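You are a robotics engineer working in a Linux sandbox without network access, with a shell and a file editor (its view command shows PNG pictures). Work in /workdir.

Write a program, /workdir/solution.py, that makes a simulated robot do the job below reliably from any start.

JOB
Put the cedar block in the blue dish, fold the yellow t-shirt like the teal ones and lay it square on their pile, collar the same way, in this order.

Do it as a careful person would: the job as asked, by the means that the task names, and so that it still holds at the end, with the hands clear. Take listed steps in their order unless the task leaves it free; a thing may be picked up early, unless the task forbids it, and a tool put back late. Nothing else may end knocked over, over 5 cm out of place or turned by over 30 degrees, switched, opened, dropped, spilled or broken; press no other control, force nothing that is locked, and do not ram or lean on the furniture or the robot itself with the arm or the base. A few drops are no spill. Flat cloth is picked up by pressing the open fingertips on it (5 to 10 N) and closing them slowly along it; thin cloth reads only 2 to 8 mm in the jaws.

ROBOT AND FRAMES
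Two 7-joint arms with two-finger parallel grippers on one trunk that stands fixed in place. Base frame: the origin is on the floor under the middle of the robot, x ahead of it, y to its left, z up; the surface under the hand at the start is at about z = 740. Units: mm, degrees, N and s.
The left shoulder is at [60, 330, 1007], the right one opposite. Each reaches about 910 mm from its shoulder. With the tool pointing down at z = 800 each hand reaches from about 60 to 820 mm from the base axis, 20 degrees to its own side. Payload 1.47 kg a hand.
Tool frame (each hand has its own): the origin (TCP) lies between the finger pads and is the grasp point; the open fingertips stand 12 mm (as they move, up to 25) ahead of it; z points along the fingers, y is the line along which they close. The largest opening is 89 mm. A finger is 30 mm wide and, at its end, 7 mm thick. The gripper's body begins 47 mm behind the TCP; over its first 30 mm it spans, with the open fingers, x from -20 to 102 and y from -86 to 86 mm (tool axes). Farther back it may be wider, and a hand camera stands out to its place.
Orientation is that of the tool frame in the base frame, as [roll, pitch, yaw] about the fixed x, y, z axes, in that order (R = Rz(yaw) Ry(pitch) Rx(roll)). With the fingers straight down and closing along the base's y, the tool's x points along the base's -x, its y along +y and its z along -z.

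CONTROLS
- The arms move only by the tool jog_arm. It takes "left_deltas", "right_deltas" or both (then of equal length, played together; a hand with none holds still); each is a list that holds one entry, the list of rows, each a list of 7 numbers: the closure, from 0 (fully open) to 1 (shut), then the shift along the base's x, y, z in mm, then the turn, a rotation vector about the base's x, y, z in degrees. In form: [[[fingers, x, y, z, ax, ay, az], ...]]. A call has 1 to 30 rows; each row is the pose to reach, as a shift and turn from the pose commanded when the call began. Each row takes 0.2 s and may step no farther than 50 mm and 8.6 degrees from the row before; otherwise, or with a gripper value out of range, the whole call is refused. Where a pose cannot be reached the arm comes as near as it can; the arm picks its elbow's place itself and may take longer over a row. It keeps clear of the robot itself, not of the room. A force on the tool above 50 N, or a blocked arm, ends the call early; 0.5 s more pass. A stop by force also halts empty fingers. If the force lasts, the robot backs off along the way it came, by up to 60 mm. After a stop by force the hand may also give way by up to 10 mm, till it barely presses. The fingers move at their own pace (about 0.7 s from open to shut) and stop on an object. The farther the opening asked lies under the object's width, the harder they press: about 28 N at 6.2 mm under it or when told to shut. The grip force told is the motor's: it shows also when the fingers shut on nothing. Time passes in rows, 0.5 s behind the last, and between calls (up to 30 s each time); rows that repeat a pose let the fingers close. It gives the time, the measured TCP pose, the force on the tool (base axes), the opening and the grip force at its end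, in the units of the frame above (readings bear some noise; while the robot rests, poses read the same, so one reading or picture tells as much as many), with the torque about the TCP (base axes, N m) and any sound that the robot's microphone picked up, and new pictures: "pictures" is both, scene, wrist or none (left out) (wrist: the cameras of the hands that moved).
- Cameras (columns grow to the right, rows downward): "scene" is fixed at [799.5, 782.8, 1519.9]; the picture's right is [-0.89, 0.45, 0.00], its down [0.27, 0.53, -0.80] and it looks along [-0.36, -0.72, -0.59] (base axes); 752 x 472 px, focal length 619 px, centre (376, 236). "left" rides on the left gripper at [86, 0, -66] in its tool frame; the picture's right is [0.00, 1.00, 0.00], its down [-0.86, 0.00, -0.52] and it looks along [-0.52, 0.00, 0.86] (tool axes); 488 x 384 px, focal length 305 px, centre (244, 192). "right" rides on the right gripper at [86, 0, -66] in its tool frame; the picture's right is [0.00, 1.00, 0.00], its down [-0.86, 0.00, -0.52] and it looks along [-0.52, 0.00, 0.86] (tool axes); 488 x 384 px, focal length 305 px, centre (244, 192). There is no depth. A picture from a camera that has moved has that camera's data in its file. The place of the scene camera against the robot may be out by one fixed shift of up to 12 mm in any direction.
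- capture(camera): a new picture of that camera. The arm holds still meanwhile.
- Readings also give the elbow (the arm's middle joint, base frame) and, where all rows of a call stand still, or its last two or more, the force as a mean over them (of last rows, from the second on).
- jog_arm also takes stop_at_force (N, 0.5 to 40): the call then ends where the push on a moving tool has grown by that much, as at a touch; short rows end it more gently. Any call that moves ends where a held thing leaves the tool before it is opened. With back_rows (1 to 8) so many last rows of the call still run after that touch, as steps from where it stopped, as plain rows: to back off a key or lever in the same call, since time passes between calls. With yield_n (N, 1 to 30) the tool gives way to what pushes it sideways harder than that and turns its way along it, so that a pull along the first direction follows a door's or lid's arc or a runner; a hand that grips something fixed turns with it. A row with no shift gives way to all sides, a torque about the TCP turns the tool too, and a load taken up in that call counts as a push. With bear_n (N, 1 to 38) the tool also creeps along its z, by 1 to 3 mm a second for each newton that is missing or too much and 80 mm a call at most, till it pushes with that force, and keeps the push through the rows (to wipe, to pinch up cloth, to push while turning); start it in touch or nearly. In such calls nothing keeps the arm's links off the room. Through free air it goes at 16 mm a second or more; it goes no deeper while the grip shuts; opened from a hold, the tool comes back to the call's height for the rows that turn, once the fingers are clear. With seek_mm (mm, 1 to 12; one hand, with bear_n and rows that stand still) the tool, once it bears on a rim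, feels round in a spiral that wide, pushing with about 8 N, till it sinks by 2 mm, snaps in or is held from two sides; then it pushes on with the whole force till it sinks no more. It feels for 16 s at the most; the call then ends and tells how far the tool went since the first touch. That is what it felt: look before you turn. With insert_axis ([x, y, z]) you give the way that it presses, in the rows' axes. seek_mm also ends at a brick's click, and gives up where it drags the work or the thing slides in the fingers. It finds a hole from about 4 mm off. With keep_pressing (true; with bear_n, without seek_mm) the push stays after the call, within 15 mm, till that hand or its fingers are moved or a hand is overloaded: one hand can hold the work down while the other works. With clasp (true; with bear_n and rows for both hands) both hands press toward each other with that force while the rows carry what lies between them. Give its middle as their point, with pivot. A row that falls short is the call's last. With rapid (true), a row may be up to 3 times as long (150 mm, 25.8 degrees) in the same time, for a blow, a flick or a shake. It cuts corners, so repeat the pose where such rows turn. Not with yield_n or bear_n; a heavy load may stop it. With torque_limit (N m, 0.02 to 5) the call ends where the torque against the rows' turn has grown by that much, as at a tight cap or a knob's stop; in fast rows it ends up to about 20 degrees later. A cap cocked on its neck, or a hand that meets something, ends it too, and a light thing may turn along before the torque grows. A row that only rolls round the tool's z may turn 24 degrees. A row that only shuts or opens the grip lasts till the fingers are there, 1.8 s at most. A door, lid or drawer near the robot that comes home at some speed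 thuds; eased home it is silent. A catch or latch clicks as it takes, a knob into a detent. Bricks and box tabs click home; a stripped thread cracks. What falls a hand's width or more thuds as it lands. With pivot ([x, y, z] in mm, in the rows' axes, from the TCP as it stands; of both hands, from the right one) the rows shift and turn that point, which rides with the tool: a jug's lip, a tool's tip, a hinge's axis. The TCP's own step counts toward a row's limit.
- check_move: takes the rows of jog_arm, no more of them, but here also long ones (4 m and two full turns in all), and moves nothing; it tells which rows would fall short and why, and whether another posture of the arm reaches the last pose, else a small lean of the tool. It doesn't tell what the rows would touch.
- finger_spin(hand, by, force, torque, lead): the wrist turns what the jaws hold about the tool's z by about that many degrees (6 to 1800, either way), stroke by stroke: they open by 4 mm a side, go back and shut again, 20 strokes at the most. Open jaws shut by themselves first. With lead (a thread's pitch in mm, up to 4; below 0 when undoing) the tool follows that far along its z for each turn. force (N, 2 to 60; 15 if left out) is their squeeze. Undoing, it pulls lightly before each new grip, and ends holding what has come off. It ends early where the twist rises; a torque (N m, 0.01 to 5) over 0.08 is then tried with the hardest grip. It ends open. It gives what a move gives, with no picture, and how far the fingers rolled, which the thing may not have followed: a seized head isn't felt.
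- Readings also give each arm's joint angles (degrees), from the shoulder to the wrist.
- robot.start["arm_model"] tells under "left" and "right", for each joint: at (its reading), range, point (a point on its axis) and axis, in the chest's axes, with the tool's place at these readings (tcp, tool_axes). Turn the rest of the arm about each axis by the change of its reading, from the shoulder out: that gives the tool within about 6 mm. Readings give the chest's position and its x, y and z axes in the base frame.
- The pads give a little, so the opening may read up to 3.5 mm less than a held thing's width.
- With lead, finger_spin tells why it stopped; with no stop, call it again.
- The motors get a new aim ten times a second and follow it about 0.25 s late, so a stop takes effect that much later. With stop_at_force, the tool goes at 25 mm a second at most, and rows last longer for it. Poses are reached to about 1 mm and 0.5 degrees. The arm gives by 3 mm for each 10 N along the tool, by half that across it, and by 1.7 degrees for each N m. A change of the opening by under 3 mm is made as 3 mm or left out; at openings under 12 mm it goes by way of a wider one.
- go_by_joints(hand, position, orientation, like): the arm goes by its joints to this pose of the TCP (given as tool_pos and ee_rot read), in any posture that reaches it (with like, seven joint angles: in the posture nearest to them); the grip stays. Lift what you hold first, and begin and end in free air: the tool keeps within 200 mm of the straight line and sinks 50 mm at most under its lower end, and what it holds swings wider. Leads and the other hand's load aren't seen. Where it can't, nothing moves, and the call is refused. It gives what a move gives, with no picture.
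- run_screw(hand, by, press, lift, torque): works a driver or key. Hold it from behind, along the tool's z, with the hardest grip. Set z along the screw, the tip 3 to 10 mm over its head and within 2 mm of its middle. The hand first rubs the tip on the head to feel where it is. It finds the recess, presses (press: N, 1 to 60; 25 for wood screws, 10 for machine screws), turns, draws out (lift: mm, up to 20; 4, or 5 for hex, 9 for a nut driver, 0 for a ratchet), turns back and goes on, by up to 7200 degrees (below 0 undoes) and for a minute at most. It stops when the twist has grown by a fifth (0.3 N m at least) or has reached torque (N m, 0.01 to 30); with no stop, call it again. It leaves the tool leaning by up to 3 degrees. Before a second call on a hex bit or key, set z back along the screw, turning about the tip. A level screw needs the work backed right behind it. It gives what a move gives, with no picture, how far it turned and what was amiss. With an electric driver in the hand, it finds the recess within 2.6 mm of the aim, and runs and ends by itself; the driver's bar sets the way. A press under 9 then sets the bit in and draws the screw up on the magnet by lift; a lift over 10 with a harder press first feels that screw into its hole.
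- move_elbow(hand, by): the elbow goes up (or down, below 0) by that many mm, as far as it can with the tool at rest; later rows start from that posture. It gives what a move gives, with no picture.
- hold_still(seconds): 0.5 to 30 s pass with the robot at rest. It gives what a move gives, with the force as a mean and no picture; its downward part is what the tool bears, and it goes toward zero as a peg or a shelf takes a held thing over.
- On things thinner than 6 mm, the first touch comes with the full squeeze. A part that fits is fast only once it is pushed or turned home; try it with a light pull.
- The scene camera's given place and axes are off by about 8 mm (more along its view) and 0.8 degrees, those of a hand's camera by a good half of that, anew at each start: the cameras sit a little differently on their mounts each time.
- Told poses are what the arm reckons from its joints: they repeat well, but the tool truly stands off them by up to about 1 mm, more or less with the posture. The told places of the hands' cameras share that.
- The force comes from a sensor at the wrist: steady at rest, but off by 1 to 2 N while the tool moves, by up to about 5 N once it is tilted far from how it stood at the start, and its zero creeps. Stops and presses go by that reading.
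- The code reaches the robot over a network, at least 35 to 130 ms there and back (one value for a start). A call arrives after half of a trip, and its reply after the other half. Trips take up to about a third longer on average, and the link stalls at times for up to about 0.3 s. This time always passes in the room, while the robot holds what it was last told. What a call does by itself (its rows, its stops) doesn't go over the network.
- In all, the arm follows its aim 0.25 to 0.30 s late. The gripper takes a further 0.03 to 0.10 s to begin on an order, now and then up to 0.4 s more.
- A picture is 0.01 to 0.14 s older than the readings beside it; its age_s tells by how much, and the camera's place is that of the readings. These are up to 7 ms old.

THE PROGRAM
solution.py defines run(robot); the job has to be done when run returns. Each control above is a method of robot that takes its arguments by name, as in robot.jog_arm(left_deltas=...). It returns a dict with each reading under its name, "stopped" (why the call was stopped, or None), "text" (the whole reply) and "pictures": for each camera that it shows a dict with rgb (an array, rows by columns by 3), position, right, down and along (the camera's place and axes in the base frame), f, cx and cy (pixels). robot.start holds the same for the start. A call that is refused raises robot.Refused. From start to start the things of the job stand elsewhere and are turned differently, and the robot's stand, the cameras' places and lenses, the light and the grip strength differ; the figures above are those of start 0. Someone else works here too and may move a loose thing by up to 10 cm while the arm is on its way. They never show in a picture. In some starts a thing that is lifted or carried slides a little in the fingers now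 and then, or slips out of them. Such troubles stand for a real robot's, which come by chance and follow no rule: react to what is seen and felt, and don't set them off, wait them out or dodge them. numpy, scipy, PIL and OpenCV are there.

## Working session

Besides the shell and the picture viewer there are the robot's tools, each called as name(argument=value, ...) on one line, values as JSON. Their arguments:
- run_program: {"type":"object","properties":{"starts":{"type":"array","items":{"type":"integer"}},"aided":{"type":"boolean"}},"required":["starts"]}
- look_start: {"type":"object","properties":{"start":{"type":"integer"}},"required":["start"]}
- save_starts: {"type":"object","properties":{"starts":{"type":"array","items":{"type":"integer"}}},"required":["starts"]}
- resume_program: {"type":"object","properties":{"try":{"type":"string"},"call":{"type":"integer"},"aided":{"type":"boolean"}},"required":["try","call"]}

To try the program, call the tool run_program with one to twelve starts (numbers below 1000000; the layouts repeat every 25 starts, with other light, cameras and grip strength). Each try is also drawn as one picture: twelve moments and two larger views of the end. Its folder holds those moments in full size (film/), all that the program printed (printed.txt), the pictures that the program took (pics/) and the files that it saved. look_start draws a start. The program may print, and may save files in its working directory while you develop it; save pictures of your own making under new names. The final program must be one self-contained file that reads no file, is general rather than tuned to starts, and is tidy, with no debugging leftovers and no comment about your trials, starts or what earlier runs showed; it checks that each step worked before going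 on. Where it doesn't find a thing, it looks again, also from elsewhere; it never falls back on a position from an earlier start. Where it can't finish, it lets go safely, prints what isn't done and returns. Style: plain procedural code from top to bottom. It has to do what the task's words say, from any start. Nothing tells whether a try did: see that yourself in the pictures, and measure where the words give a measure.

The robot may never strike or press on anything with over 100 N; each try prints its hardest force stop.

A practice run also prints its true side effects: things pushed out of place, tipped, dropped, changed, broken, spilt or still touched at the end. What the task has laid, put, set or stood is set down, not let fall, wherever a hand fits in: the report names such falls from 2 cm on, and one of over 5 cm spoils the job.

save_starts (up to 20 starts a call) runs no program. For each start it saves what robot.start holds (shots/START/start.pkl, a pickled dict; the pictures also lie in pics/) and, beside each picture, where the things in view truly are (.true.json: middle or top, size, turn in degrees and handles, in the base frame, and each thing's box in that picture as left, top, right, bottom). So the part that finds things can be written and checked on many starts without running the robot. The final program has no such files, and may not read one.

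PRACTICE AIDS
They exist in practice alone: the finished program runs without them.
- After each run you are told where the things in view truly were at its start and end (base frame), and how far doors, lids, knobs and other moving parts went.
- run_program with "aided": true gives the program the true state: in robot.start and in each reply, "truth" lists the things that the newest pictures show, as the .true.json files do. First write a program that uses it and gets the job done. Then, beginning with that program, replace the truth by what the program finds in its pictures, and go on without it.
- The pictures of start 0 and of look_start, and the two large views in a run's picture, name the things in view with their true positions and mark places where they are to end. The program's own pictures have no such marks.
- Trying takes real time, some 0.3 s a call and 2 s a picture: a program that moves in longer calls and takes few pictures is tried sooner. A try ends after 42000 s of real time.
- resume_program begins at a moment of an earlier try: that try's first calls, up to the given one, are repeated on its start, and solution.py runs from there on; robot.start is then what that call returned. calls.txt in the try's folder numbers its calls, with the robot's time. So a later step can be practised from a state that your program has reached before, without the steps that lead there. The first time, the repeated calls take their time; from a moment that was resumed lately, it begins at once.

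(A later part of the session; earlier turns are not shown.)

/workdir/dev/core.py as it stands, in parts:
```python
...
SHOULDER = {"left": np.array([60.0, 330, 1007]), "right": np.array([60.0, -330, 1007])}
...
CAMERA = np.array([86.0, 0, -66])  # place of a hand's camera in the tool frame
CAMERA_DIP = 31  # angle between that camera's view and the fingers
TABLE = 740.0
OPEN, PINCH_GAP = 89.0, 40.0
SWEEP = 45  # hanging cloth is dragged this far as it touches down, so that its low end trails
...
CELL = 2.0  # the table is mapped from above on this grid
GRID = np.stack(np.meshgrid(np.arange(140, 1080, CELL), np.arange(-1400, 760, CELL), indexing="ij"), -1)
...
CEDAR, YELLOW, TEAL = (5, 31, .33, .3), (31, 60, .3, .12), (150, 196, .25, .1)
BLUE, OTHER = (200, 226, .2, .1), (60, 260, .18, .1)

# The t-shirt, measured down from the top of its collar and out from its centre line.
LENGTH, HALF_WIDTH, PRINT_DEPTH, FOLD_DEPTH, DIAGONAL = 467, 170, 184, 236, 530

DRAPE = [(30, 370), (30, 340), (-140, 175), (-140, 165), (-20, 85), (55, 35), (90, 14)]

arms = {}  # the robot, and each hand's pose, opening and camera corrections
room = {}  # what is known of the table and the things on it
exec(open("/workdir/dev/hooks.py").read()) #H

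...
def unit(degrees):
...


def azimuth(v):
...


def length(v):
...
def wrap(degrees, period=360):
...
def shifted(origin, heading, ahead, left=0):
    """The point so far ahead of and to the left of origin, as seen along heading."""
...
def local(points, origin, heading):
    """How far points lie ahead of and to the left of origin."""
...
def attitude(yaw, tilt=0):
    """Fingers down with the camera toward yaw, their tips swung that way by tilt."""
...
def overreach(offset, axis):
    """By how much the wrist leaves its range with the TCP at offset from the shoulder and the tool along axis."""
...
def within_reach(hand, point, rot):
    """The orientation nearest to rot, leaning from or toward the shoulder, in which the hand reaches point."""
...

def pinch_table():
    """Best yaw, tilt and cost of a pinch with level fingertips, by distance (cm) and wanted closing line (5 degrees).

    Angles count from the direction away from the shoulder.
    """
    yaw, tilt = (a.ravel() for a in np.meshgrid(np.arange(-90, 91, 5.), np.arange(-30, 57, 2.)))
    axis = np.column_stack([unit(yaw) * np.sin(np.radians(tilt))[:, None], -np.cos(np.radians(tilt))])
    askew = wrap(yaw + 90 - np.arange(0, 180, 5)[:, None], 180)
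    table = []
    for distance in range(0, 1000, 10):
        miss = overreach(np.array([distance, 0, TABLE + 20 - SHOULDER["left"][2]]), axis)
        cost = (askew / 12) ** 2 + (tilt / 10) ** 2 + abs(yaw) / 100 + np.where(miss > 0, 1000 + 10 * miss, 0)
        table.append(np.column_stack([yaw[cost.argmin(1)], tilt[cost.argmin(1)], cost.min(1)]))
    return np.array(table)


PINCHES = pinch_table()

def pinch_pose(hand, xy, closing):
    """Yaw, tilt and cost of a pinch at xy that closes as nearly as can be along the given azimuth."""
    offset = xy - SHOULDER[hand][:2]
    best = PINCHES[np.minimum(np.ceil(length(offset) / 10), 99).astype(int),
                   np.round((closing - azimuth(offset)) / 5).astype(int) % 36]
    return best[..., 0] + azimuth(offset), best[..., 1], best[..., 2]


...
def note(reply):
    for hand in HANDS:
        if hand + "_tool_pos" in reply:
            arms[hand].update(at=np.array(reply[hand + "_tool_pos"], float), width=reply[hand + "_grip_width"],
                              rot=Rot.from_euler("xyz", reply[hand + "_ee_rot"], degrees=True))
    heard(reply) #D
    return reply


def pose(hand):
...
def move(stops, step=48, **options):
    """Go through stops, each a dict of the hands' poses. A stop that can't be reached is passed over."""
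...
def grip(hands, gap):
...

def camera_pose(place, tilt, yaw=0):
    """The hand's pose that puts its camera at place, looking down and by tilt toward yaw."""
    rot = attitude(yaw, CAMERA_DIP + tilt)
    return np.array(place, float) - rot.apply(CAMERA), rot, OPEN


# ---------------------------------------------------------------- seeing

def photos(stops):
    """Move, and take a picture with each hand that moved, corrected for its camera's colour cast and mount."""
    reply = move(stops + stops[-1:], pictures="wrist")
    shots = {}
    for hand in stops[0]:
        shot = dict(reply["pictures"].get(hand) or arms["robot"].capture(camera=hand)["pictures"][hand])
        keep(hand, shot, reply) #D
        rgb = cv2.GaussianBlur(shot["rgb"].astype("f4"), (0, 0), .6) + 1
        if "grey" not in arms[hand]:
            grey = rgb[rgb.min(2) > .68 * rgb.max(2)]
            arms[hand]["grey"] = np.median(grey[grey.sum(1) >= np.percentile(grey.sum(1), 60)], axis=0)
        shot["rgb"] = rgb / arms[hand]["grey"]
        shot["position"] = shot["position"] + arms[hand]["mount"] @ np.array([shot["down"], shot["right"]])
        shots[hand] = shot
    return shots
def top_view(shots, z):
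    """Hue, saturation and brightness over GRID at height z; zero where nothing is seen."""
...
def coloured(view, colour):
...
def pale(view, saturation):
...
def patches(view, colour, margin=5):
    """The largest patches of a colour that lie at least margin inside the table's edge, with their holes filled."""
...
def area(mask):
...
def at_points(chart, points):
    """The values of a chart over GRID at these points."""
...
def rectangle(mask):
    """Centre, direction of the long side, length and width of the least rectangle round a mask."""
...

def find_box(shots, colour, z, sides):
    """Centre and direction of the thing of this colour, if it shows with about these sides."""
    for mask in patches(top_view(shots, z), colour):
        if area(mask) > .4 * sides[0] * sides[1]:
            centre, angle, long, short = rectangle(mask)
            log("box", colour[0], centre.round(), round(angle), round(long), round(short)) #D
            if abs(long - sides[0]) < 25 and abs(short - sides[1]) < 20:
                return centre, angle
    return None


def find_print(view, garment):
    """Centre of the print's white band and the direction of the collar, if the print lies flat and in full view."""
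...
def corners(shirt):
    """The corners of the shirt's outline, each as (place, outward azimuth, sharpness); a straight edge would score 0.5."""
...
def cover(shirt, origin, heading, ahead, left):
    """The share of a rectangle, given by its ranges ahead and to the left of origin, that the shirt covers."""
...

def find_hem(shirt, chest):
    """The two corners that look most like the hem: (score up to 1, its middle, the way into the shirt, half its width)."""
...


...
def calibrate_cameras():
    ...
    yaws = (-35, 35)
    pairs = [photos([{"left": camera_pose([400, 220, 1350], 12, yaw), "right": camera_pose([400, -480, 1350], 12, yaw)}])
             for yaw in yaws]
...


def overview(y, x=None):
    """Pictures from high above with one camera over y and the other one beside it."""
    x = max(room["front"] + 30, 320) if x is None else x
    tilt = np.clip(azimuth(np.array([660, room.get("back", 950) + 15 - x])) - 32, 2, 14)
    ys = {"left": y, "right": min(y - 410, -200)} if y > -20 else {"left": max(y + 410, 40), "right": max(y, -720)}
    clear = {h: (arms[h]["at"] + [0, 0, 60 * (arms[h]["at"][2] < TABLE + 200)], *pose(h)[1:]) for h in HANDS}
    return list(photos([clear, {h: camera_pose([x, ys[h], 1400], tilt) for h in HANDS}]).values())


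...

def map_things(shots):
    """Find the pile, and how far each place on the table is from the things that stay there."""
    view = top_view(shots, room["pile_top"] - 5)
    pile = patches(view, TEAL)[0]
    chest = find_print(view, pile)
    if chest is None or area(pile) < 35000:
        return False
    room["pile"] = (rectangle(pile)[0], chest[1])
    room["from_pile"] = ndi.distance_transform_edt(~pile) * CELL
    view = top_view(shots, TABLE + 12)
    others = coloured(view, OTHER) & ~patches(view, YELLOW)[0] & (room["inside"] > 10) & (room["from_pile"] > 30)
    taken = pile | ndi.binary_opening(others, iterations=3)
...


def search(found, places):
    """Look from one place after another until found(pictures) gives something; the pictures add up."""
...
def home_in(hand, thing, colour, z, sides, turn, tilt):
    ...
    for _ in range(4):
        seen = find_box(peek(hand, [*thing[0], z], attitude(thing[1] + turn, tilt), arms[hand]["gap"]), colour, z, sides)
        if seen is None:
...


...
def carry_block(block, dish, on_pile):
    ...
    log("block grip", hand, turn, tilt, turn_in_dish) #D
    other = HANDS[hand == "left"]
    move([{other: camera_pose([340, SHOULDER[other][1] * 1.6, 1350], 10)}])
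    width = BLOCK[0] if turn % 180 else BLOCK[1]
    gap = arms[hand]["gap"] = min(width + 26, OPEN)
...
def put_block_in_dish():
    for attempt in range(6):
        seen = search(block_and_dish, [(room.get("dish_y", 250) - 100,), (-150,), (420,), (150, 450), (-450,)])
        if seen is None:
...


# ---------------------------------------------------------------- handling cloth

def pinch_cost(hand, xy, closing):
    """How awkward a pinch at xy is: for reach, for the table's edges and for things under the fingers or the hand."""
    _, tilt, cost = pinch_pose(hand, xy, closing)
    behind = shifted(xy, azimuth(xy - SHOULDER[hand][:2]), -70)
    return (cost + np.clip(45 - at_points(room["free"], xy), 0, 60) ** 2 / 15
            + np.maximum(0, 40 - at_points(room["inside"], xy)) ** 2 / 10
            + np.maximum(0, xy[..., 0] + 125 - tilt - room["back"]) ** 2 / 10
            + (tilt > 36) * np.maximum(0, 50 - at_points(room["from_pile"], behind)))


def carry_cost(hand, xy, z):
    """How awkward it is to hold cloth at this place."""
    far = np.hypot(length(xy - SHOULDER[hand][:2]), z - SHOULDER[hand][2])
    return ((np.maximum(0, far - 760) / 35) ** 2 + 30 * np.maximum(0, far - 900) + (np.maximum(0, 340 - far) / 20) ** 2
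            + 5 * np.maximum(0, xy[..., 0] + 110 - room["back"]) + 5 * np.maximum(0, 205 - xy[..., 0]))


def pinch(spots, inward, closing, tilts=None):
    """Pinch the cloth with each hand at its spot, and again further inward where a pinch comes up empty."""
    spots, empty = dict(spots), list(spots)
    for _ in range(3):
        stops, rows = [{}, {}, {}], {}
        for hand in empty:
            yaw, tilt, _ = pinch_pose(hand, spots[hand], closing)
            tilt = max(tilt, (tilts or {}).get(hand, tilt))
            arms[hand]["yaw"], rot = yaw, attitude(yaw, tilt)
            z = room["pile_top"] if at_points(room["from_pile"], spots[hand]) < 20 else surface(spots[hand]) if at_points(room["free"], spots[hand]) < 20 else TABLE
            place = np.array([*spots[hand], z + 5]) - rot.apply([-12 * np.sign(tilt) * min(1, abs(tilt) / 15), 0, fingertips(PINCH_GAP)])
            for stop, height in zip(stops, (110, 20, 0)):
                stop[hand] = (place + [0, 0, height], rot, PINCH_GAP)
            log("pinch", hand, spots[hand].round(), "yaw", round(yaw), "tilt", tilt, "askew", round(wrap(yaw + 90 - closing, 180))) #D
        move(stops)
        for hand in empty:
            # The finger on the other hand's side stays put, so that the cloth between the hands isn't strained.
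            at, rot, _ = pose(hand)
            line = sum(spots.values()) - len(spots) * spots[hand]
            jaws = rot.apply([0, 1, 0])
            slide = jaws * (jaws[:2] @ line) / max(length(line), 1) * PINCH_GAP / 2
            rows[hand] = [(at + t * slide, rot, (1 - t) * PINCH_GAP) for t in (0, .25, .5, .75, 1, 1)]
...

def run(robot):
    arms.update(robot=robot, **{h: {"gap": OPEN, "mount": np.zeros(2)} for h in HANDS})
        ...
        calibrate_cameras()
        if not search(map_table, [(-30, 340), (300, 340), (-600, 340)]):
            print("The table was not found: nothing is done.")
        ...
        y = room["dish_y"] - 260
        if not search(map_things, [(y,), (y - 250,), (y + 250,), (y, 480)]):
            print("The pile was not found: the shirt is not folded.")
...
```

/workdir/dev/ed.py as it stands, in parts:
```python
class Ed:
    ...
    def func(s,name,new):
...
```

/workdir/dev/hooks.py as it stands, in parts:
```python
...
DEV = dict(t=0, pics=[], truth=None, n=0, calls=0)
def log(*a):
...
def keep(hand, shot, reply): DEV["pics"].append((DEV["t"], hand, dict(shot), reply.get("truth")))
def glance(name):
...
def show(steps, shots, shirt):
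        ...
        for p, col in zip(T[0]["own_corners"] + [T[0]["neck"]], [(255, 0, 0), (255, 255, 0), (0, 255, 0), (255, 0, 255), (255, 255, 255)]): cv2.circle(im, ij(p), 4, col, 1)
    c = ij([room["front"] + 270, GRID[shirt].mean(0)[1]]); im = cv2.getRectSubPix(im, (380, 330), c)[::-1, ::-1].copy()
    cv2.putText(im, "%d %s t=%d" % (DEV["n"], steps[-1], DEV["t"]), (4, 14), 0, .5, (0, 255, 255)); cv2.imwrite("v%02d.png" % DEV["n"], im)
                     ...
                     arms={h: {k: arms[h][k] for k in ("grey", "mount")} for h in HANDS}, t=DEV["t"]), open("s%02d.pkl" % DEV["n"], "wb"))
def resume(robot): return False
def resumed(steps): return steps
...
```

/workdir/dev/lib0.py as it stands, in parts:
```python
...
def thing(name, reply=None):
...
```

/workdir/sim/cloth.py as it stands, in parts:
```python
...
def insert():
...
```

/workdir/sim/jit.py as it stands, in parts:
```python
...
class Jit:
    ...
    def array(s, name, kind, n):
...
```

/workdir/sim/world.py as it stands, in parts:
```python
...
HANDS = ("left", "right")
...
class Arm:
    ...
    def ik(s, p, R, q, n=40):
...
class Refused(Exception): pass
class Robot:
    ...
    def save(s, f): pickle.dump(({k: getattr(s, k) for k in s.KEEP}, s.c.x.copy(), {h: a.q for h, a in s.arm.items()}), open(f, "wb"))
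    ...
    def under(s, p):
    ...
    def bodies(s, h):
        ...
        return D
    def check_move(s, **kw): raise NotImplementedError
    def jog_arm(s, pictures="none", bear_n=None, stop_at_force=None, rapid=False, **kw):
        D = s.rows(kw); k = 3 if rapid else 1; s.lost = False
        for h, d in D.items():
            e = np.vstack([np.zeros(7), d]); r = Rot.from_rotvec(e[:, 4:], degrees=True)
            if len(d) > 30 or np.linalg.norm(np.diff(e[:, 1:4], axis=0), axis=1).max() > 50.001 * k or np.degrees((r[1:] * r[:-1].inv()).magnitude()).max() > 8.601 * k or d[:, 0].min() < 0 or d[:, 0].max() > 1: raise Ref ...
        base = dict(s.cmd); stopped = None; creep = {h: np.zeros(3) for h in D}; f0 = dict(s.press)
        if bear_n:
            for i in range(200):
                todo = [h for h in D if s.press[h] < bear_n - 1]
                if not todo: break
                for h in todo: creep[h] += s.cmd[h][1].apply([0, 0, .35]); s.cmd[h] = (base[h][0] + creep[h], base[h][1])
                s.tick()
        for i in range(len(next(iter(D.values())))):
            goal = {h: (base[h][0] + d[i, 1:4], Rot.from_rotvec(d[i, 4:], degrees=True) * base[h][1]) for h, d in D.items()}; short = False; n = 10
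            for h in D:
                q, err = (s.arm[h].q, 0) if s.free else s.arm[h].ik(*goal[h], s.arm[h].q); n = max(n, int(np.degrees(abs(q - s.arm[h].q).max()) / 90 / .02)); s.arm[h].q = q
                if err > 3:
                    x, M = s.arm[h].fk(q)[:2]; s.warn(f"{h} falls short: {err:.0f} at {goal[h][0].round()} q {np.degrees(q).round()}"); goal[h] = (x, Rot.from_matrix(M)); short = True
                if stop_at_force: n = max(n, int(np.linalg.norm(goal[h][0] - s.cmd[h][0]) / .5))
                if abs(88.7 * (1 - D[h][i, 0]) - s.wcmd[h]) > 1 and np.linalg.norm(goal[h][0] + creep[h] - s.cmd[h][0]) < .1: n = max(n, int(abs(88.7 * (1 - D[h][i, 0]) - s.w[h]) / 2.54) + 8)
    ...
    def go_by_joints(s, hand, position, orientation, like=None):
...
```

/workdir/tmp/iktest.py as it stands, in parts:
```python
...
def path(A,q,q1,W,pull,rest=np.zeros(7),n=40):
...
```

View /workdir/tmp/a.png

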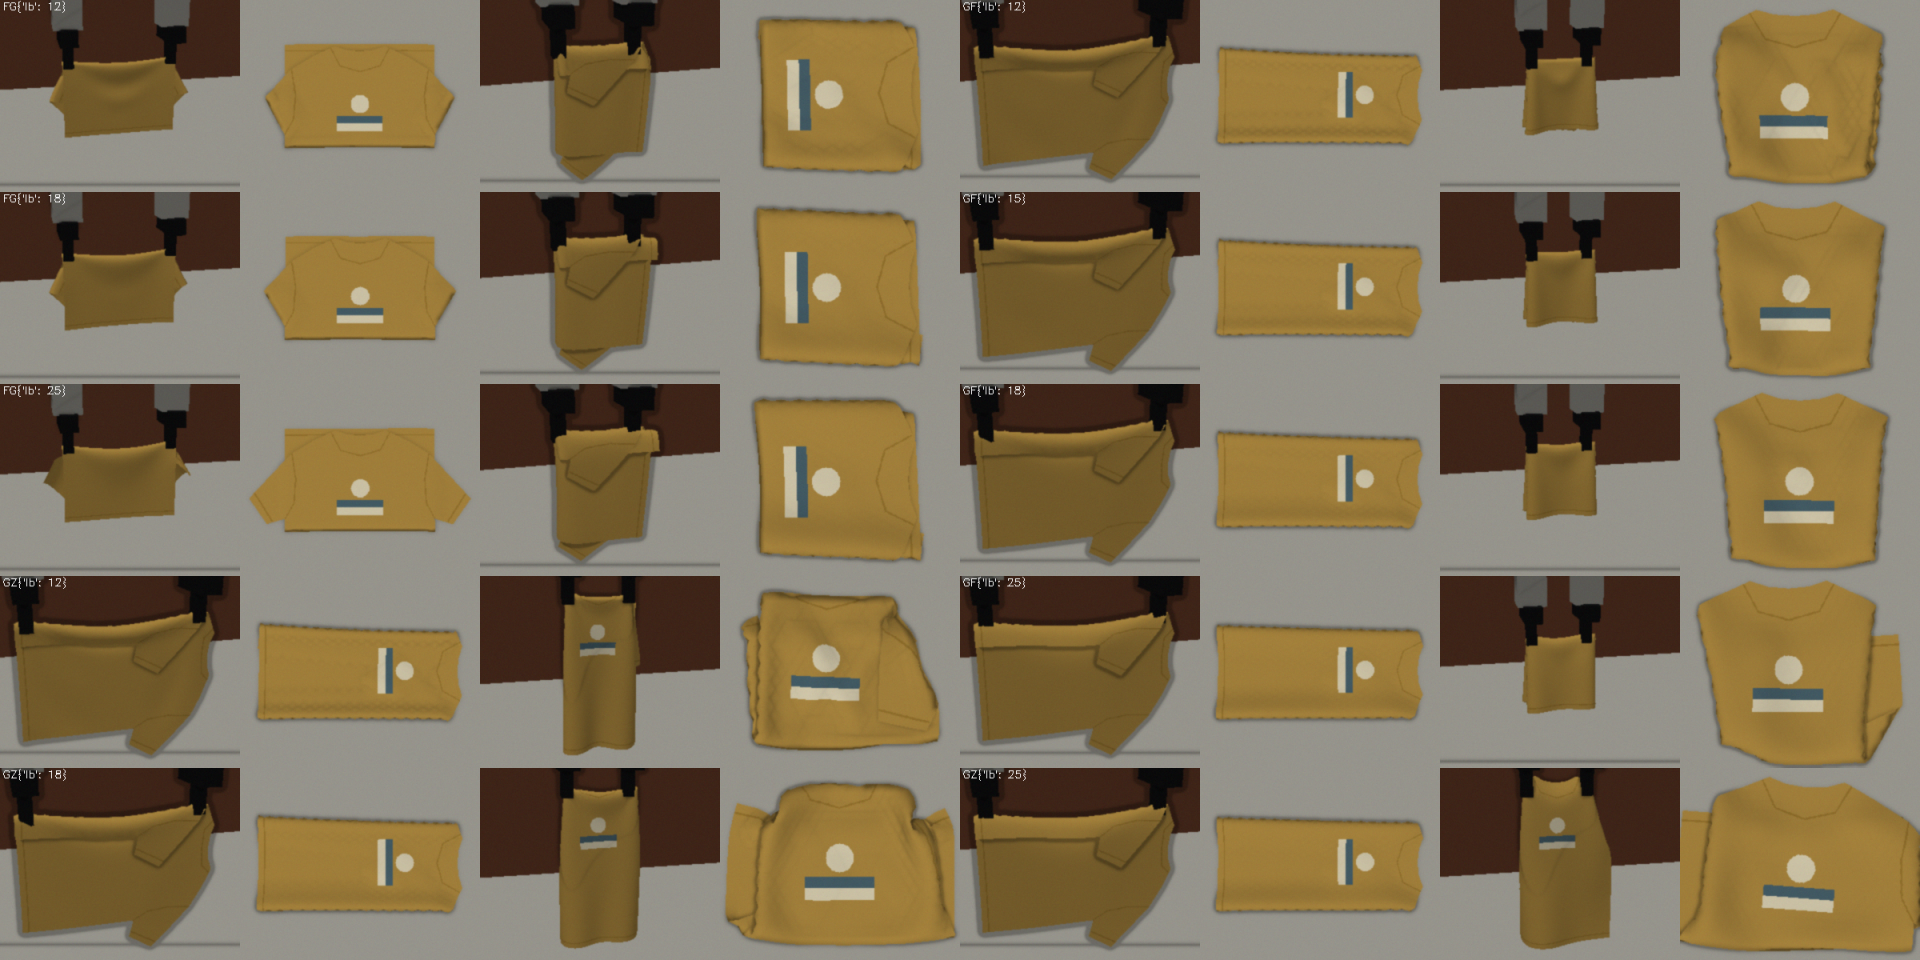

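```bash
cd /workdir; cp dev/core.py dev/core_v1.py; python3 - <<'E'
import sys; sys.path.insert(0,'dev'); from ed import Ed
e=Ed()
e('''# The t-shirt, measured down from the top of its collar and out from its centre line.
LENGTH, HALF_WIDTH, PRINT_DEPTH, FOLD_DEPTH, DIAGONAL = 467, 170, 184, 236, 530

DRAPE = [(30, 370), (30, 340), (-140, 175), (-140, 165), (-20, 85), (55, 35), (90, 14)]
''','''# The t-shirt's pattern, measured down from the top of its collar and out from its centre line.
HALF_WIDTH, PRINT_DEPTH, FOLD_DEPTH, SIDE_FOLD, DIAGONAL = 170, 184, 236, 104, 530
MIRROR = np.array([1, -1])
SHOULDER_SEAM, CUFF, HEM = np.array([(52, 155), (153, 253), (467, HALF_WIDTH)])
HALF = np.array([(12, 0), (0, 56), SHOULDER_SEAM, CUFF, (212, 213), (200, HALF_WIDTH), HEM])
OUTLINE = np.vstack([HALF, HALF[:0:-1] * MIRROR])

# The hands' way over the pile that folds both sides of the shirt under: offset toward the held side, and height.
DRAPE = [(30, 370), (30, 340), (-140, 175), (-140, 165), (-20, 85), (55, 35), (90, 14)]
''')
e.func('pinch_table','''
def pinch_table():
    """Best yaw, tilt and cost of a pinch with level fingertips, by distance (cm) and wanted yaw (5 degrees).

    Angles count from the direction away from the shoulder.
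    """
    yaw, tilt = (a.ravel() for a in np.meshgrid(np.arange(-140, 141, 5.), np.arange(-24, 57, 2.)))
    axis = np.column_stack([unit(yaw) * np.sin(np.radians(tilt))[:, None], -np.cos(np.radians(tilt))])
    askew = wrap(yaw - np.arange(0, 360, 5)[:, None])
    table = []
    for distance in range(0, 1000, 10):
        miss = overreach(np.array([distance, 0, TABLE + 20 - SHOULDER["left"][2]]), axis)
        cost = (askew / 12) ** 2 + (tilt / 10) ** 2 + (yaw / 80) ** 4 + np.where(miss > 0, 1000 + 10 * miss, 0)
        table.append(np.column_stack([yaw[cost.argmin(1)], tilt[cost.argmin(1)], cost.min(1)]))
    return np.array(table)
''')
e.func('pinch_pose','''
def pinch_pose(hand, xy, yaw, either_way=True):
    """Yaw, tilt and cost of a pinch at xy that comes nearest to the wanted yaw or, if allowed, to its opposite."""
    offset = xy - SHOULDER[hand][:2]
    twist = wrap(yaw - azimuth(offset), 180 if either_way else 360)
    best = PINCHES[np.minimum(np.ceil(length(offset) / 10), 99).astype(int), np.round(twist / 5).astype(int) % 72]
    return best[..., 0] + azimuth(offset), best[..., 1], best[..., 2]
''')
e('''rot=Rot.from_euler("xyz", reply[hand + "_ee_rot"], degrees=True))''','''rot=Rot.from_euler("xyz", reply[hand + "_ee_rot"], degrees=True), joints=reply[hand + "_joint angles"])''')
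e.func('play','''
def deltas(rows):
    """Each hand's poses, given as (place, orientation, opening), in the form that the robot takes."""
    return {hand + "_deltas": [[[float(v) for v in (1 - gap / OPEN, *(place - arms[hand]["at"]),
                                                    *(rot * arms[hand]["rot"].inv()).as_rotvec(degrees=True))]
                                for place, rot, gap in poses]] for hand, poses in rows.items()}


def play(rows, **options):
    """One call of jog_arm."""
    reply = arms["robot"].jog_arm(**deltas(rows), **{"pictures": "none", **options})
    for hand, poses in rows.items():
        arms[hand]["gap"] = poses[-1][2]
    return note(reply)


def can_reach(stops):
    """Tells whether the arms can go through stops, each a dict of the hands' poses, clear of each other."""
    try:
        text = arms["robot"].check_move(**deltas({h: [stop[h] for stop in stops] for h in stops[0]}))["text"]
    except arms["robot"].Refused as refusal:
        text = "fall short " + str(refusal) #D
        log("check", text) #D
        return False
    log("check", len(stops), text[:330].replace("\\n", " ")) #D
    return "fall short" not in text
''')
e('''def camera_pose(place, tilt, yaw=0):
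    """The hand's pose that puts its camera at place, looking down and by tilt toward yaw."""
    rot = attitude(yaw, CAMERA_DIP + tilt)
    return np.array(place, float) - rot.apply(CAMERA), rot, OPEN
''','''def camera_pose(place, tilt, yaw=0):
    """The hand's pose that puts its camera at place, looking down and by tilt toward yaw."""
    rot = attitude(yaw, CAMERA_DIP + tilt)
    return np.array(place, float) - rot.apply(CAMERA), rot, OPEN


def step_aside(hand):
    move([{hand: camera_pose([430, SHOULDER[hand][1] * 1.6, 1350], 0)}])


def raise_elbows():
    """Bring an arm whose elbow has wandered to one side back into the upright posture."""
    for hand in HANDS:
        at, rot, _ = pose(hand)
        if max(abs(arms[hand]["joints"][2]), abs(arms[hand]["joints"][4])) > 65:
            toward = float(azimuth(at - SHOULDER[hand]))
            try:
                note(arms["robot"].go_by_joints(hand=hand, position=at.tolist(), orientation=rot.as_euler("xyz", degrees=True).tolist(),
                                                like=[toward, -30, 0, 100, 0, 80, toward]))
            except arms["robot"].Refused:
                step_aside(hand)
''')
e.func('find_box','''
def find_box(shots, colour, z, sides, near=None):
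    """Centre and direction of the thing of this colour that shows with about these sides; of several, the nearest."""
    found = []
    for mask in patches(top_view(shots, z), colour, 20):
        if area(mask) > .4 * sides[0] * sides[1]:
            centre, angle, long, short = rectangle(mask)
            log("box", colour[0], centre.round(), round(angle), round(long), round(short)) #D
            if abs(long - sides[0]) < 25 and abs(short - sides[1]) < 20:
                found.append((centre, angle))
    return min(found, key=lambda box: 0 if near is None else length(box[0] - near), default=None)
''')
e('arms[hand]["gap"]), colour, z, sides)','arms[hand]["gap"]), colour, z, sides, thing[0])')
e('''    other = HANDS[hand == "left"]
    move([{other: camera_pose([340, SHOULDER[other][1] * 1.6, 1350], 10)}])
''','''    step_aside(HANDS[hand == "left"])
''')
e.func('find_hem','')
e('''    x = max(room["front"] + 30, 320) if x is None else x
    tilt = np.clip(azimuth(np.array([660, room.get("back", 950) + 15 - x])) - 32, 2, 14)''','''    x = np.clip(room["front"] + 120, 420, 510) if x is None else x
    tilt = np.clip(azimuth(np.array([660, room.get("back", 1000) + 15 - x])) - 32, -4, 14)''')
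e('''    return list(photos([clear, {h: camera_pose([x, ys[h], 1400], tilt) for h in HANDS}]).values())''','''    shots = photos([clear, {h: camera_pose([x, ys[h], 1400], tilt) for h in HANDS}])
    raise_elbows()
    return list(shots.values())''')
e('photos([{"left": camera_pose([400, 220, 1350], 12, yaw), "right": camera_pose([400, -480, 1350], 12, yaw)}])','photos([{"left": camera_pose([450, 220, 1350], 8, yaw), "right": camera_pose([450, -480, 1350], 8, yaw)}])')
e('[(-30, 340), (300, 340), (-600, 340)]','[(-30, 420), (300, 420), (-600, 420)]')
e('(420,), (150, 450), (-450,)','(420,), (150, 560), (-450,)')
e('(y + 250,), (y, 480)]','(y + 250,), (y, 560)]')
e.func('surface','''
def surface(xy, margin):
    """The height of what lies within margin of xy."""
    if at_points(room["from_pile"], xy) < margin:
        return room["pile_top"]
    return TABLE + 16 * (at_points(room["free"], xy) < margin)
''')
i=e.s.index('# ---------------------------------------------------------------- handling cloth'); j=e.s.index('def run(robot):')
e.s=e.s[:i]+'''# ---------------------------------------------------------------- handling cloth

def pinch_cost(hand, xy, yaw, either_way=True):
    """How awkward a pinch at xy is: for reach, for the table's edges and for things under the fingers or the hand."""
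    _, tilt, cost = pinch_pose(hand, xy, yaw, either_way)
    behind = shifted(xy, azimuth(xy - SHOULDER[hand][:2]), -70)
    return (cost + np.clip(50 - at_points(room["free"], xy), 0, 45) ** 2 / 20
            + np.maximum(0, 40 - at_points(room["inside"], xy)) ** 2 / 10
            + np.maximum(0, xy[..., 0] + 125 - tilt - room["back"]) ** 2 / 10
            + (tilt > 36) * np.maximum(0, 50 - at_points(room["from_pile"], behind)))


def pair_cost(left, right):
    """How awkward it is to pinch these two spots, with the jaws closing square to the line between them."""
    line = azimuth(left - right)
    return pinch_cost("left", left, line) + pinch_cost("right", right, line) + (wrap(line - 90) / 65) ** 4


def carry_cost(hand, xy, z):
    """How awkward it is to hold cloth at this place."""
    far = np.hypot(length(xy - SHOULDER[hand][:2]), z - SHOULDER[hand][2])
    return ((np.maximum(0, far - 760) / 35) ** 2 + 30 * np.maximum(0, far - 890) + (np.maximum(0, 340 - far) / 20) ** 2
            + 5 * np.maximum(0, xy[..., 0] + 115 - room["back"]) + 5 * np.maximum(0, 205 - xy[..., 0]))


def grasp_at(hand, spot, inward, yaw, either_way=True, least_tilt=-90):
    """A planned pinch. Its tip is the point of the fingertips, in the tool frame, that meets the cloth."""
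    yaw, tilt, _ = pinch_pose(hand, spot, yaw, either_way)
    tilt = max(tilt, least_tilt)
    return dict(spot=spot, inward=inward, yaw=yaw, tilt=tilt, tip=np.array([np.clip(-.8 * tilt, -12, 12), 0, 24]))


def approach(grasps):
    """The stops that bring the open fingertips down to just over the cloth."""
    rots = {h: attitude(g["yaw"], g["tilt"]) for h, g in grasps.items()}
    return [{h: (np.array([*g["spot"], surface(g["spot"], 20) + height]) - rots[h].apply(g["tip"]), rots[h], PINCH_GAP)
             for h, g in grasps.items()} for height in (115, 24, 4)]


def held_point(hand, tip):
    return (arms[hand]["at"] + arms[hand]["rot"].apply(tip))[:2]


def pinch(grasps):
    """Pinch the cloth as planned, and again further inward where a hand comes up empty; tells whether all hold it."""
    empty = list(grasps)
    for _ in range(3):
        log("pinch", {h: (g["spot"].round(), round(g["yaw"]), g["tilt"]) for h, g in grasps.items() if h in empty}) #D
        move(approach({h: grasps[h] for h in empty}))
        rows = {}
        for hand in empty:
            # The finger on the other hand's side stays put, so that the cloth between the hands isn't strained.
            at, rot, _ = pose(hand)
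            line = sum(g["spot"] - grasps[hand]["spot"] for g in grasps.values())
            jaws = rot.apply([0, 1, 0])
            slide = jaws * (jaws[:2] @ line) / max(length(line), 1) * PINCH_GAP / 2
            rows[hand] = [(at + t * slide, rot, (1 - t) * PINCH_GAP) for t in (0, .25, .5, .75, 1, 1)]
        play(rows, bear_n=6)
        empty = [h for h in empty if arms[h]["width"] < 1]
        if not empty:
            for hand, grasp in grasps.items():
                grasp["spot"] = held_point(hand, grasp["tip"])
            return True
        let_go(empty)
        for hand in empty:
            grasps[hand]["spot"] = shifted(grasps[hand]["spot"], grasps[hand]["inward"], 12)
    let_go([h for h in grasps if h not in empty])
    return False


def let_go(hands):
    if hands:
        opened = {h: (*pose(h)[:2], PINCH_GAP + 5) for h in hands}
        move([opened, opened, {h: (at - rot.apply([0, 0, 35]) + [0, 0, 35], rot, gap) for h, (at, rot, gap) in opened.items()}])


def holds(hands):
    return all(arms[h]["width"] > .8 for h in hands)


def hold_of(grasps, slack=0):
    """The middle between the hands, the heading square to their line, and each hand's grasp as seen in that frame.

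    A hand keeps its tilt only where that takes its wrist away from the other hand.
    """
    spots = [grasps[h]["spot"] for h in HANDS if h in grasps]
    middle, heading = np.mean(spots, axis=0), wrap(azimuth(spots[0] - spots[-1]) - 90) if len(spots) > 1 else 0
    hold = {}
    for hand, g in grasps.items():
        left = local(g["spot"], middle, heading)[1]
        away = g["tilt"] * (unit(g["yaw"]) @ (middle - g["spot"])) > 0
        hold[hand] = dict(left=left - np.sign(left) * slack / 2, yaw=g["yaw"] - heading, tilt=min(g["tilt"], 35) * away, tip=g["tip"])
    return middle, heading, hold


def holding(hold, middle, heading, z):
    """The stop at which the fingertips of a hold stand about middle, at height z.

    Where one hand is behind the other, each leans to its own side.
    """
    stop = {}
    for hand, g in hold.items():
        point = np.array([*shifted(middle, heading, 0, g["left"]), z[hand] if isinstance(z, dict) else z])
        lean = 16 * np.sign(g["left"]) * np.sin(np.radians(heading))
        rot = Rot.from_rotvec([*lean * unit(heading + 90), 0], degrees=True) * attitude(heading + g["yaw"], g["tilt"])
        rot = within_reach(hand, point - within_reach(hand, point, rot).apply(g["tip"]), rot)
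        stop[hand] = (point - rot.apply(g["tip"]), rot, 0)
    return stop


def swing(hold, start, goal):
    """Stops that carry a hold from start to goal, each (middle, heading, height), keeping the hands' distance."""
    count = 1 + int(abs(goal[1] - start[1]) / 30)
    return [holding(hold, *(a + (b - a) * k / count for a, b in zip(start, goal))) for k in range(count + 1)]


def hanging(points, a, b):
    """How far points of the pattern lie toward a from the middle, and how deep they hang, when it is held at a and b."""
    along, across = local(points, (a + b) / 2, azimuth(a - b))
    return along, abs(across)


def plan_lays(held, drop, body, next_cost, senses):
    """Ways to lay down cloth that hangs by drop, so that it lies clear and can be taken next; the best come first.

    The hands move while they sink, and the cloth's low end stays where it touched. Places on the cloth are given
    as (left, depth): body lists some, and next_cost is handed a function that puts them on the table. A way is
    (cost, place of the low end, heading, the sense in which that end lies from the hands along it, the hands' run).
    """
    _, held_heading, hold = held
    ends = GRID[::12, ::12][(room["inside"][::12, ::12] > 20) & (abs(GRID[::12, ::12, 1] - room["work_y"]) < 420)]
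    plans = []
    for heading in range(-100, 101, 10):
        turn = heading * (len(hold) > 1)
        for sense, reluctance in senses.items():
            for run in (drop, .85 * drop, .7 * drop):
                def spot(left, depth):
                    return shifted(ends, heading, -sense * min(drop - depth, run), left)
                cost = reluctance + (drop - run) / 8 + (turn / 70) ** 4 + ((turn - held_heading) / 90) ** 4 + next_cost(spot)
                for hand, g in hold.items():
                    start, finish = spot(g["left"], drop + SWEEP), spot(g["left"], 0)
                    twist = np.maximum(*(abs(turn + g["yaw"] - azimuth(xy - SHOULDER[hand][:2])) for xy in (start, finish)))
                    cost = (cost + carry_cost(hand, start, TABLE + drop + 30) + carry_cost(hand, finish, TABLE + 40)
                            + np.maximum(0, twist - 130) ** 2 / 20 + np.clip(45 - at_points(room["from_pile"], finish), 0, 45) / 2)
                for left, depth in body:
                    place = spot(left, depth)
                    cost = cost + (np.clip(15 - at_points(room["free"], place), 0, 70) + np.maximum(0, 15 - at_points(room["from_pile"], place))
                                   + np.maximum(0, 15 - at_points(room["inside"], place)) + 5 * np.maximum(0, place[:, 1] - room["dish_y"] + 110)) / len(body)
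                plans.append((cost.min(), ends[cost.argmin()], heading, sense, run))
    return sorted(plans, key=lambda plan: plan[0])


def lay_stops(held, drop, plan):
    """The stops that lift the cloth until it hangs free, and those that lay it down as planned."""
    (middle, held_heading, hold), (_, end, heading, sense, run) = held, plan
    turn = heading * (len(hold) > 1)
    lift = swing(hold, (middle, held_heading, TABLE + 150), (shifted(end, heading, sense * SWEEP), turn, TABLE + drop + 40))
    low = {h: surface(shifted(end, heading, -sense * run, g["left"]), 40) + 16 for h, g in hold.items()}
    return lift, [holding(hold, shifted(end, heading, -sense * back), turn, {h: max(low[h], TABLE + drop - sunk) for h in hold})
                  for back, sunk in ((-SWEEP, -8), (35, 40), (run / 2, run / 2), (run, run), (run, drop))]


def spanning(held, span):
    return *held[:2], {h: dict(g, left=np.sign(g["left"]) * span / 2) for h, g in held[2].items()}


def lay_out(grasps, drop, plan, span=0, pause=0):
    """Lift the pinched cloth, draw it taut (to span at most) and lay it down; tells whether the hands kept hold of it."""
    log("plan", *plan) #D
    held = hold_of(grasps)
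    lift, _ = lay_stops(held, drop, plan)
    move(lift + lift[-1:] * pause)
    if holds(grasps) and span > 2 * held[2][min(grasps)]["left"] + 10:
        reply = move(lay_stops(spanning(held, span), drop, plan)[0][-1:], step=10, stop_at_force=4)
        reached = length(held_point("left", grasps["left"]["tip"]) - held_point("right", grasps["right"]["tip"]))
        log("taut", round(2 * held[2]["left"]["left"]), round(reached), round(span), bool(reply["stopped"])) #D
        held = spanning(held, reached - 8 * bool(reply["stopped"]))
    glance("hang") #D
    stops = lay_stops(held, drop, plan)[1]
    if move(stops, step=42)["stopped"]:
        move(stops[-1:])
    kept = holds(grasps)
    _, end, heading, sense, run = plan
    room.update(let_go_at={h: held_point(h, g["tip"]) for h, g in grasps.items()}, sense=sense,
                shirt_y=shifted(end, heading, -sense * run / 2)[1])
    let_go(list(grasps))
    return kept


def hang(name, picks, following, lead=None, face=0, drop=None, stretch=25):
    """Lift the shirt at two picks, each (spot, inward azimuth, point of the pattern), and lay it down afresh.

    following costs the next pinches, given a function that puts points of the pattern on the table. The face that is
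    uppermost toward lead stays so if face is positive and goes under if it is negative; its size tells how much that
    matters. Gives the step's name or "lost", or None if the arms can't do it.
    """
    ways = []
    for left, right in (picks, picks[::-1]):
        line, awkward = azimuth(left[0] - right[0]), pair_cost(left[0], right[0])
        if awkward > 300:
            continue
        grasps = {"left": grasp_at("left", *left[:2], line), "right": grasp_at("right", *right[:2], line)}
        span = max(length(left[0] - right[0]), length(left[2] - right[2]) * (stretch > 0))
        held = spanning(hold_of(grasps), span)
        body = np.column_stack(hanging(np.vstack([OUTLINE, (OUTLINE + np.roll(OUTLINE, 1, axis=0)) / 2]), left[2], right[2]))
        depth = drop or body[:, 1].max()
        sense = 1 if lead is None else int(np.sign(local(lead, *held[:2])[0] * (face or 1)))
        plans = plan_lays(held, depth, body, lambda spot: following(lambda point: spot(*hanging(point, left[2], right[2]))),
                          {sense: 0, -sense: abs(face)})
        ways += [(awkward / 2 + plan[0], grasps, held, depth, plan, span) for plan in plans if plan[4] > .9 * depth or plan[0] < plans[0][0] + 5]
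    tried = []
    for cost, grasps, held, depth, plan, span in sorted(ways, key=lambda way: way[0]):
        if cost > 500 or len(tried) == 8:
            break
        if any(other is grasps and sense == plan[3] and abs(heading - plan[2]) < 20 for other, heading, sense in tried):
            continue
        tried.append((grasps, *plan[2:4]))
        log(name, "cost", round(cost), "held", round(held[1]), "drop", round(depth), plan) #D
        if can_reach(approach(grasps) + sum(lay_stops(held, depth, plan), [])):
            return name if pinch(grasps) and lay_out(grasps, depth, plan, (span + stretch) * (stretch > 0), 3 * (stretch == 0)) else "lost"
    return None


# ---------------------------------------------------------------- opening the shirt

def either_hand(a, b):
    return np.minimum(pair_cost(a, b), pair_cost(b, a))


def inset(point):
    """Where the pattern is pinched for this corner."""
    return point + 24 * unit(azimuth(np.array([250, 0]) - point))


def lay_strand(grasps, drop):
    """Trail the shirt from one hand over the table, so that both ends of the strand can be pinched."""
    def next_cost(spot):
        if drop < DIAGONAL:
            return pinch_cost("right", spot(0, drop), 0) + pinch_cost("right", spot(0, drop / 2), 0)
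        return sum(either_hand(spot(0, 20), spot(left, drop - 30)) for left in (-45, 45)) / 2
    body = [(side * (30 + 18 * k), drop * k / 4) for k in range(5) for side in (1, -1)]
    return "strand" if lay_out(grasps, drop, plan_lays(hold_of(grasps), drop, body, next_cost, {1: 0, -1: 0})[0]) else "lost"


def draw_out_heap(heap):
    """Grasp the top of the heap and trail it over the table: a corner comes to lie at the far end."""
    grasp = grasp_at("right", GRID[heap].mean(0), 0, 0)
    step_aside("left")
    move([{"right": (np.array([*grasp["spot"], TABLE + height]), attitude(grasp["yaw"], grasp["tilt"]), OPEN)} for height in (180, 68)])
    grip(["right"], 0)
    return lay_strand({"right": grasp}, 320) if holds(["right"]) else "lost"


def draw_out_corner(shirt, away_from):
    """Hang the shirt from the corner that lies farthest from a point: the opposite one comes to lie at the far end."""
    place, outward, _ = max(corners(shirt), key=lambda c: length(c[0] - away_from) + 100 * c[2]
                            - pinch_cost("right", shifted(c[0], c[1], -22), c[1]))
    grasps = {"right": grasp_at("right", shifted(place, outward, -22), outward + 180, outward)}
    step_aside("left")
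    return lay_strand(grasps, DIAGONAL) if pinch(grasps) else "lost"


def hang_by_diagonal(shirt):
    """Take both ends of a strand that runs from a shoulder to a hem corner: this bares the other shoulder."""
    found = corners(shirt)
    near = min(found, key=lambda c: length(c[0] - room["let_go_at"]["right"]))
    far = max(found, key=lambda c: length(c[0] - near[0]))
    log("strand", near, far, length(far[0] - near[0])) #D
    if length(far[0] - near[0]) < .8 * DIAGONAL:
        return None
    picks = [(shifted(place, outward, -22), outward + 180, inset(point))
             for (place, outward, _), point in ((near, SHOULDER_SEAM * MIRROR), (far, HEM))]
    return hang("diagonal", picks, lambda put: either_hand(put(inset(HEM)), put(inset(SHOULDER_SEAM))), drop=320, stretch=45)


def recognise(view, shirt):
    """Fit the pattern, doubled over the line between the hands that laid it, to the shirt's outline and its print.

    Gives the fit's score, up to 1, and a function that puts points of the pattern on the table.
    """
    left, right = (room["let_go_at"][h] for h in HANDS)
    middle, heading, sense = (left + right) / 2, azimuth(left - right) - 90, room["sense"]

    def put(points, a, b, sunk):
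        along, depth = hanging(points, a, b)
        return shifted(middle, heading, sense * np.maximum(depth - sunk, -10), along)
    seen = at_points(shirt, shifted(middle, heading, *np.meshgrid(sense * np.arange(-100, 560, 5.), np.arange(-400, 400, 5.), indexing="ij")))
    white = GRID[pale(view, .28) & ndi.binary_erosion(shirt, iterations=5)]
    rim = np.vstack([np.linspace(p, q, 1 + int(length(p - q) / 30), endpoint=False) for p, q in zip(OUTLINE, np.roll(OUTLINE, -1, axis=0))])
    rim = np.array([inset(point) for point in rim])
    fits = []
    for a in rim[rim[:, 1] > -1]:
        for b in rim[abs(length(rim - a) - length(left - right) - 15) < 40]:
            along, across = local(OUTLINE, (a + b) / 2, azimuth(a - b))
            for sunk in (0, 25, 50, 80, 120):
                drawn = np.zeros(seen.shape, "u1")
                for side in (1, -1):
                    cv2.fillPoly(drawn, [np.int32(np.column_stack([along + 400, side * across - sunk + 100]) / 5 + .5)], 1)
                drawn[:17] = 0
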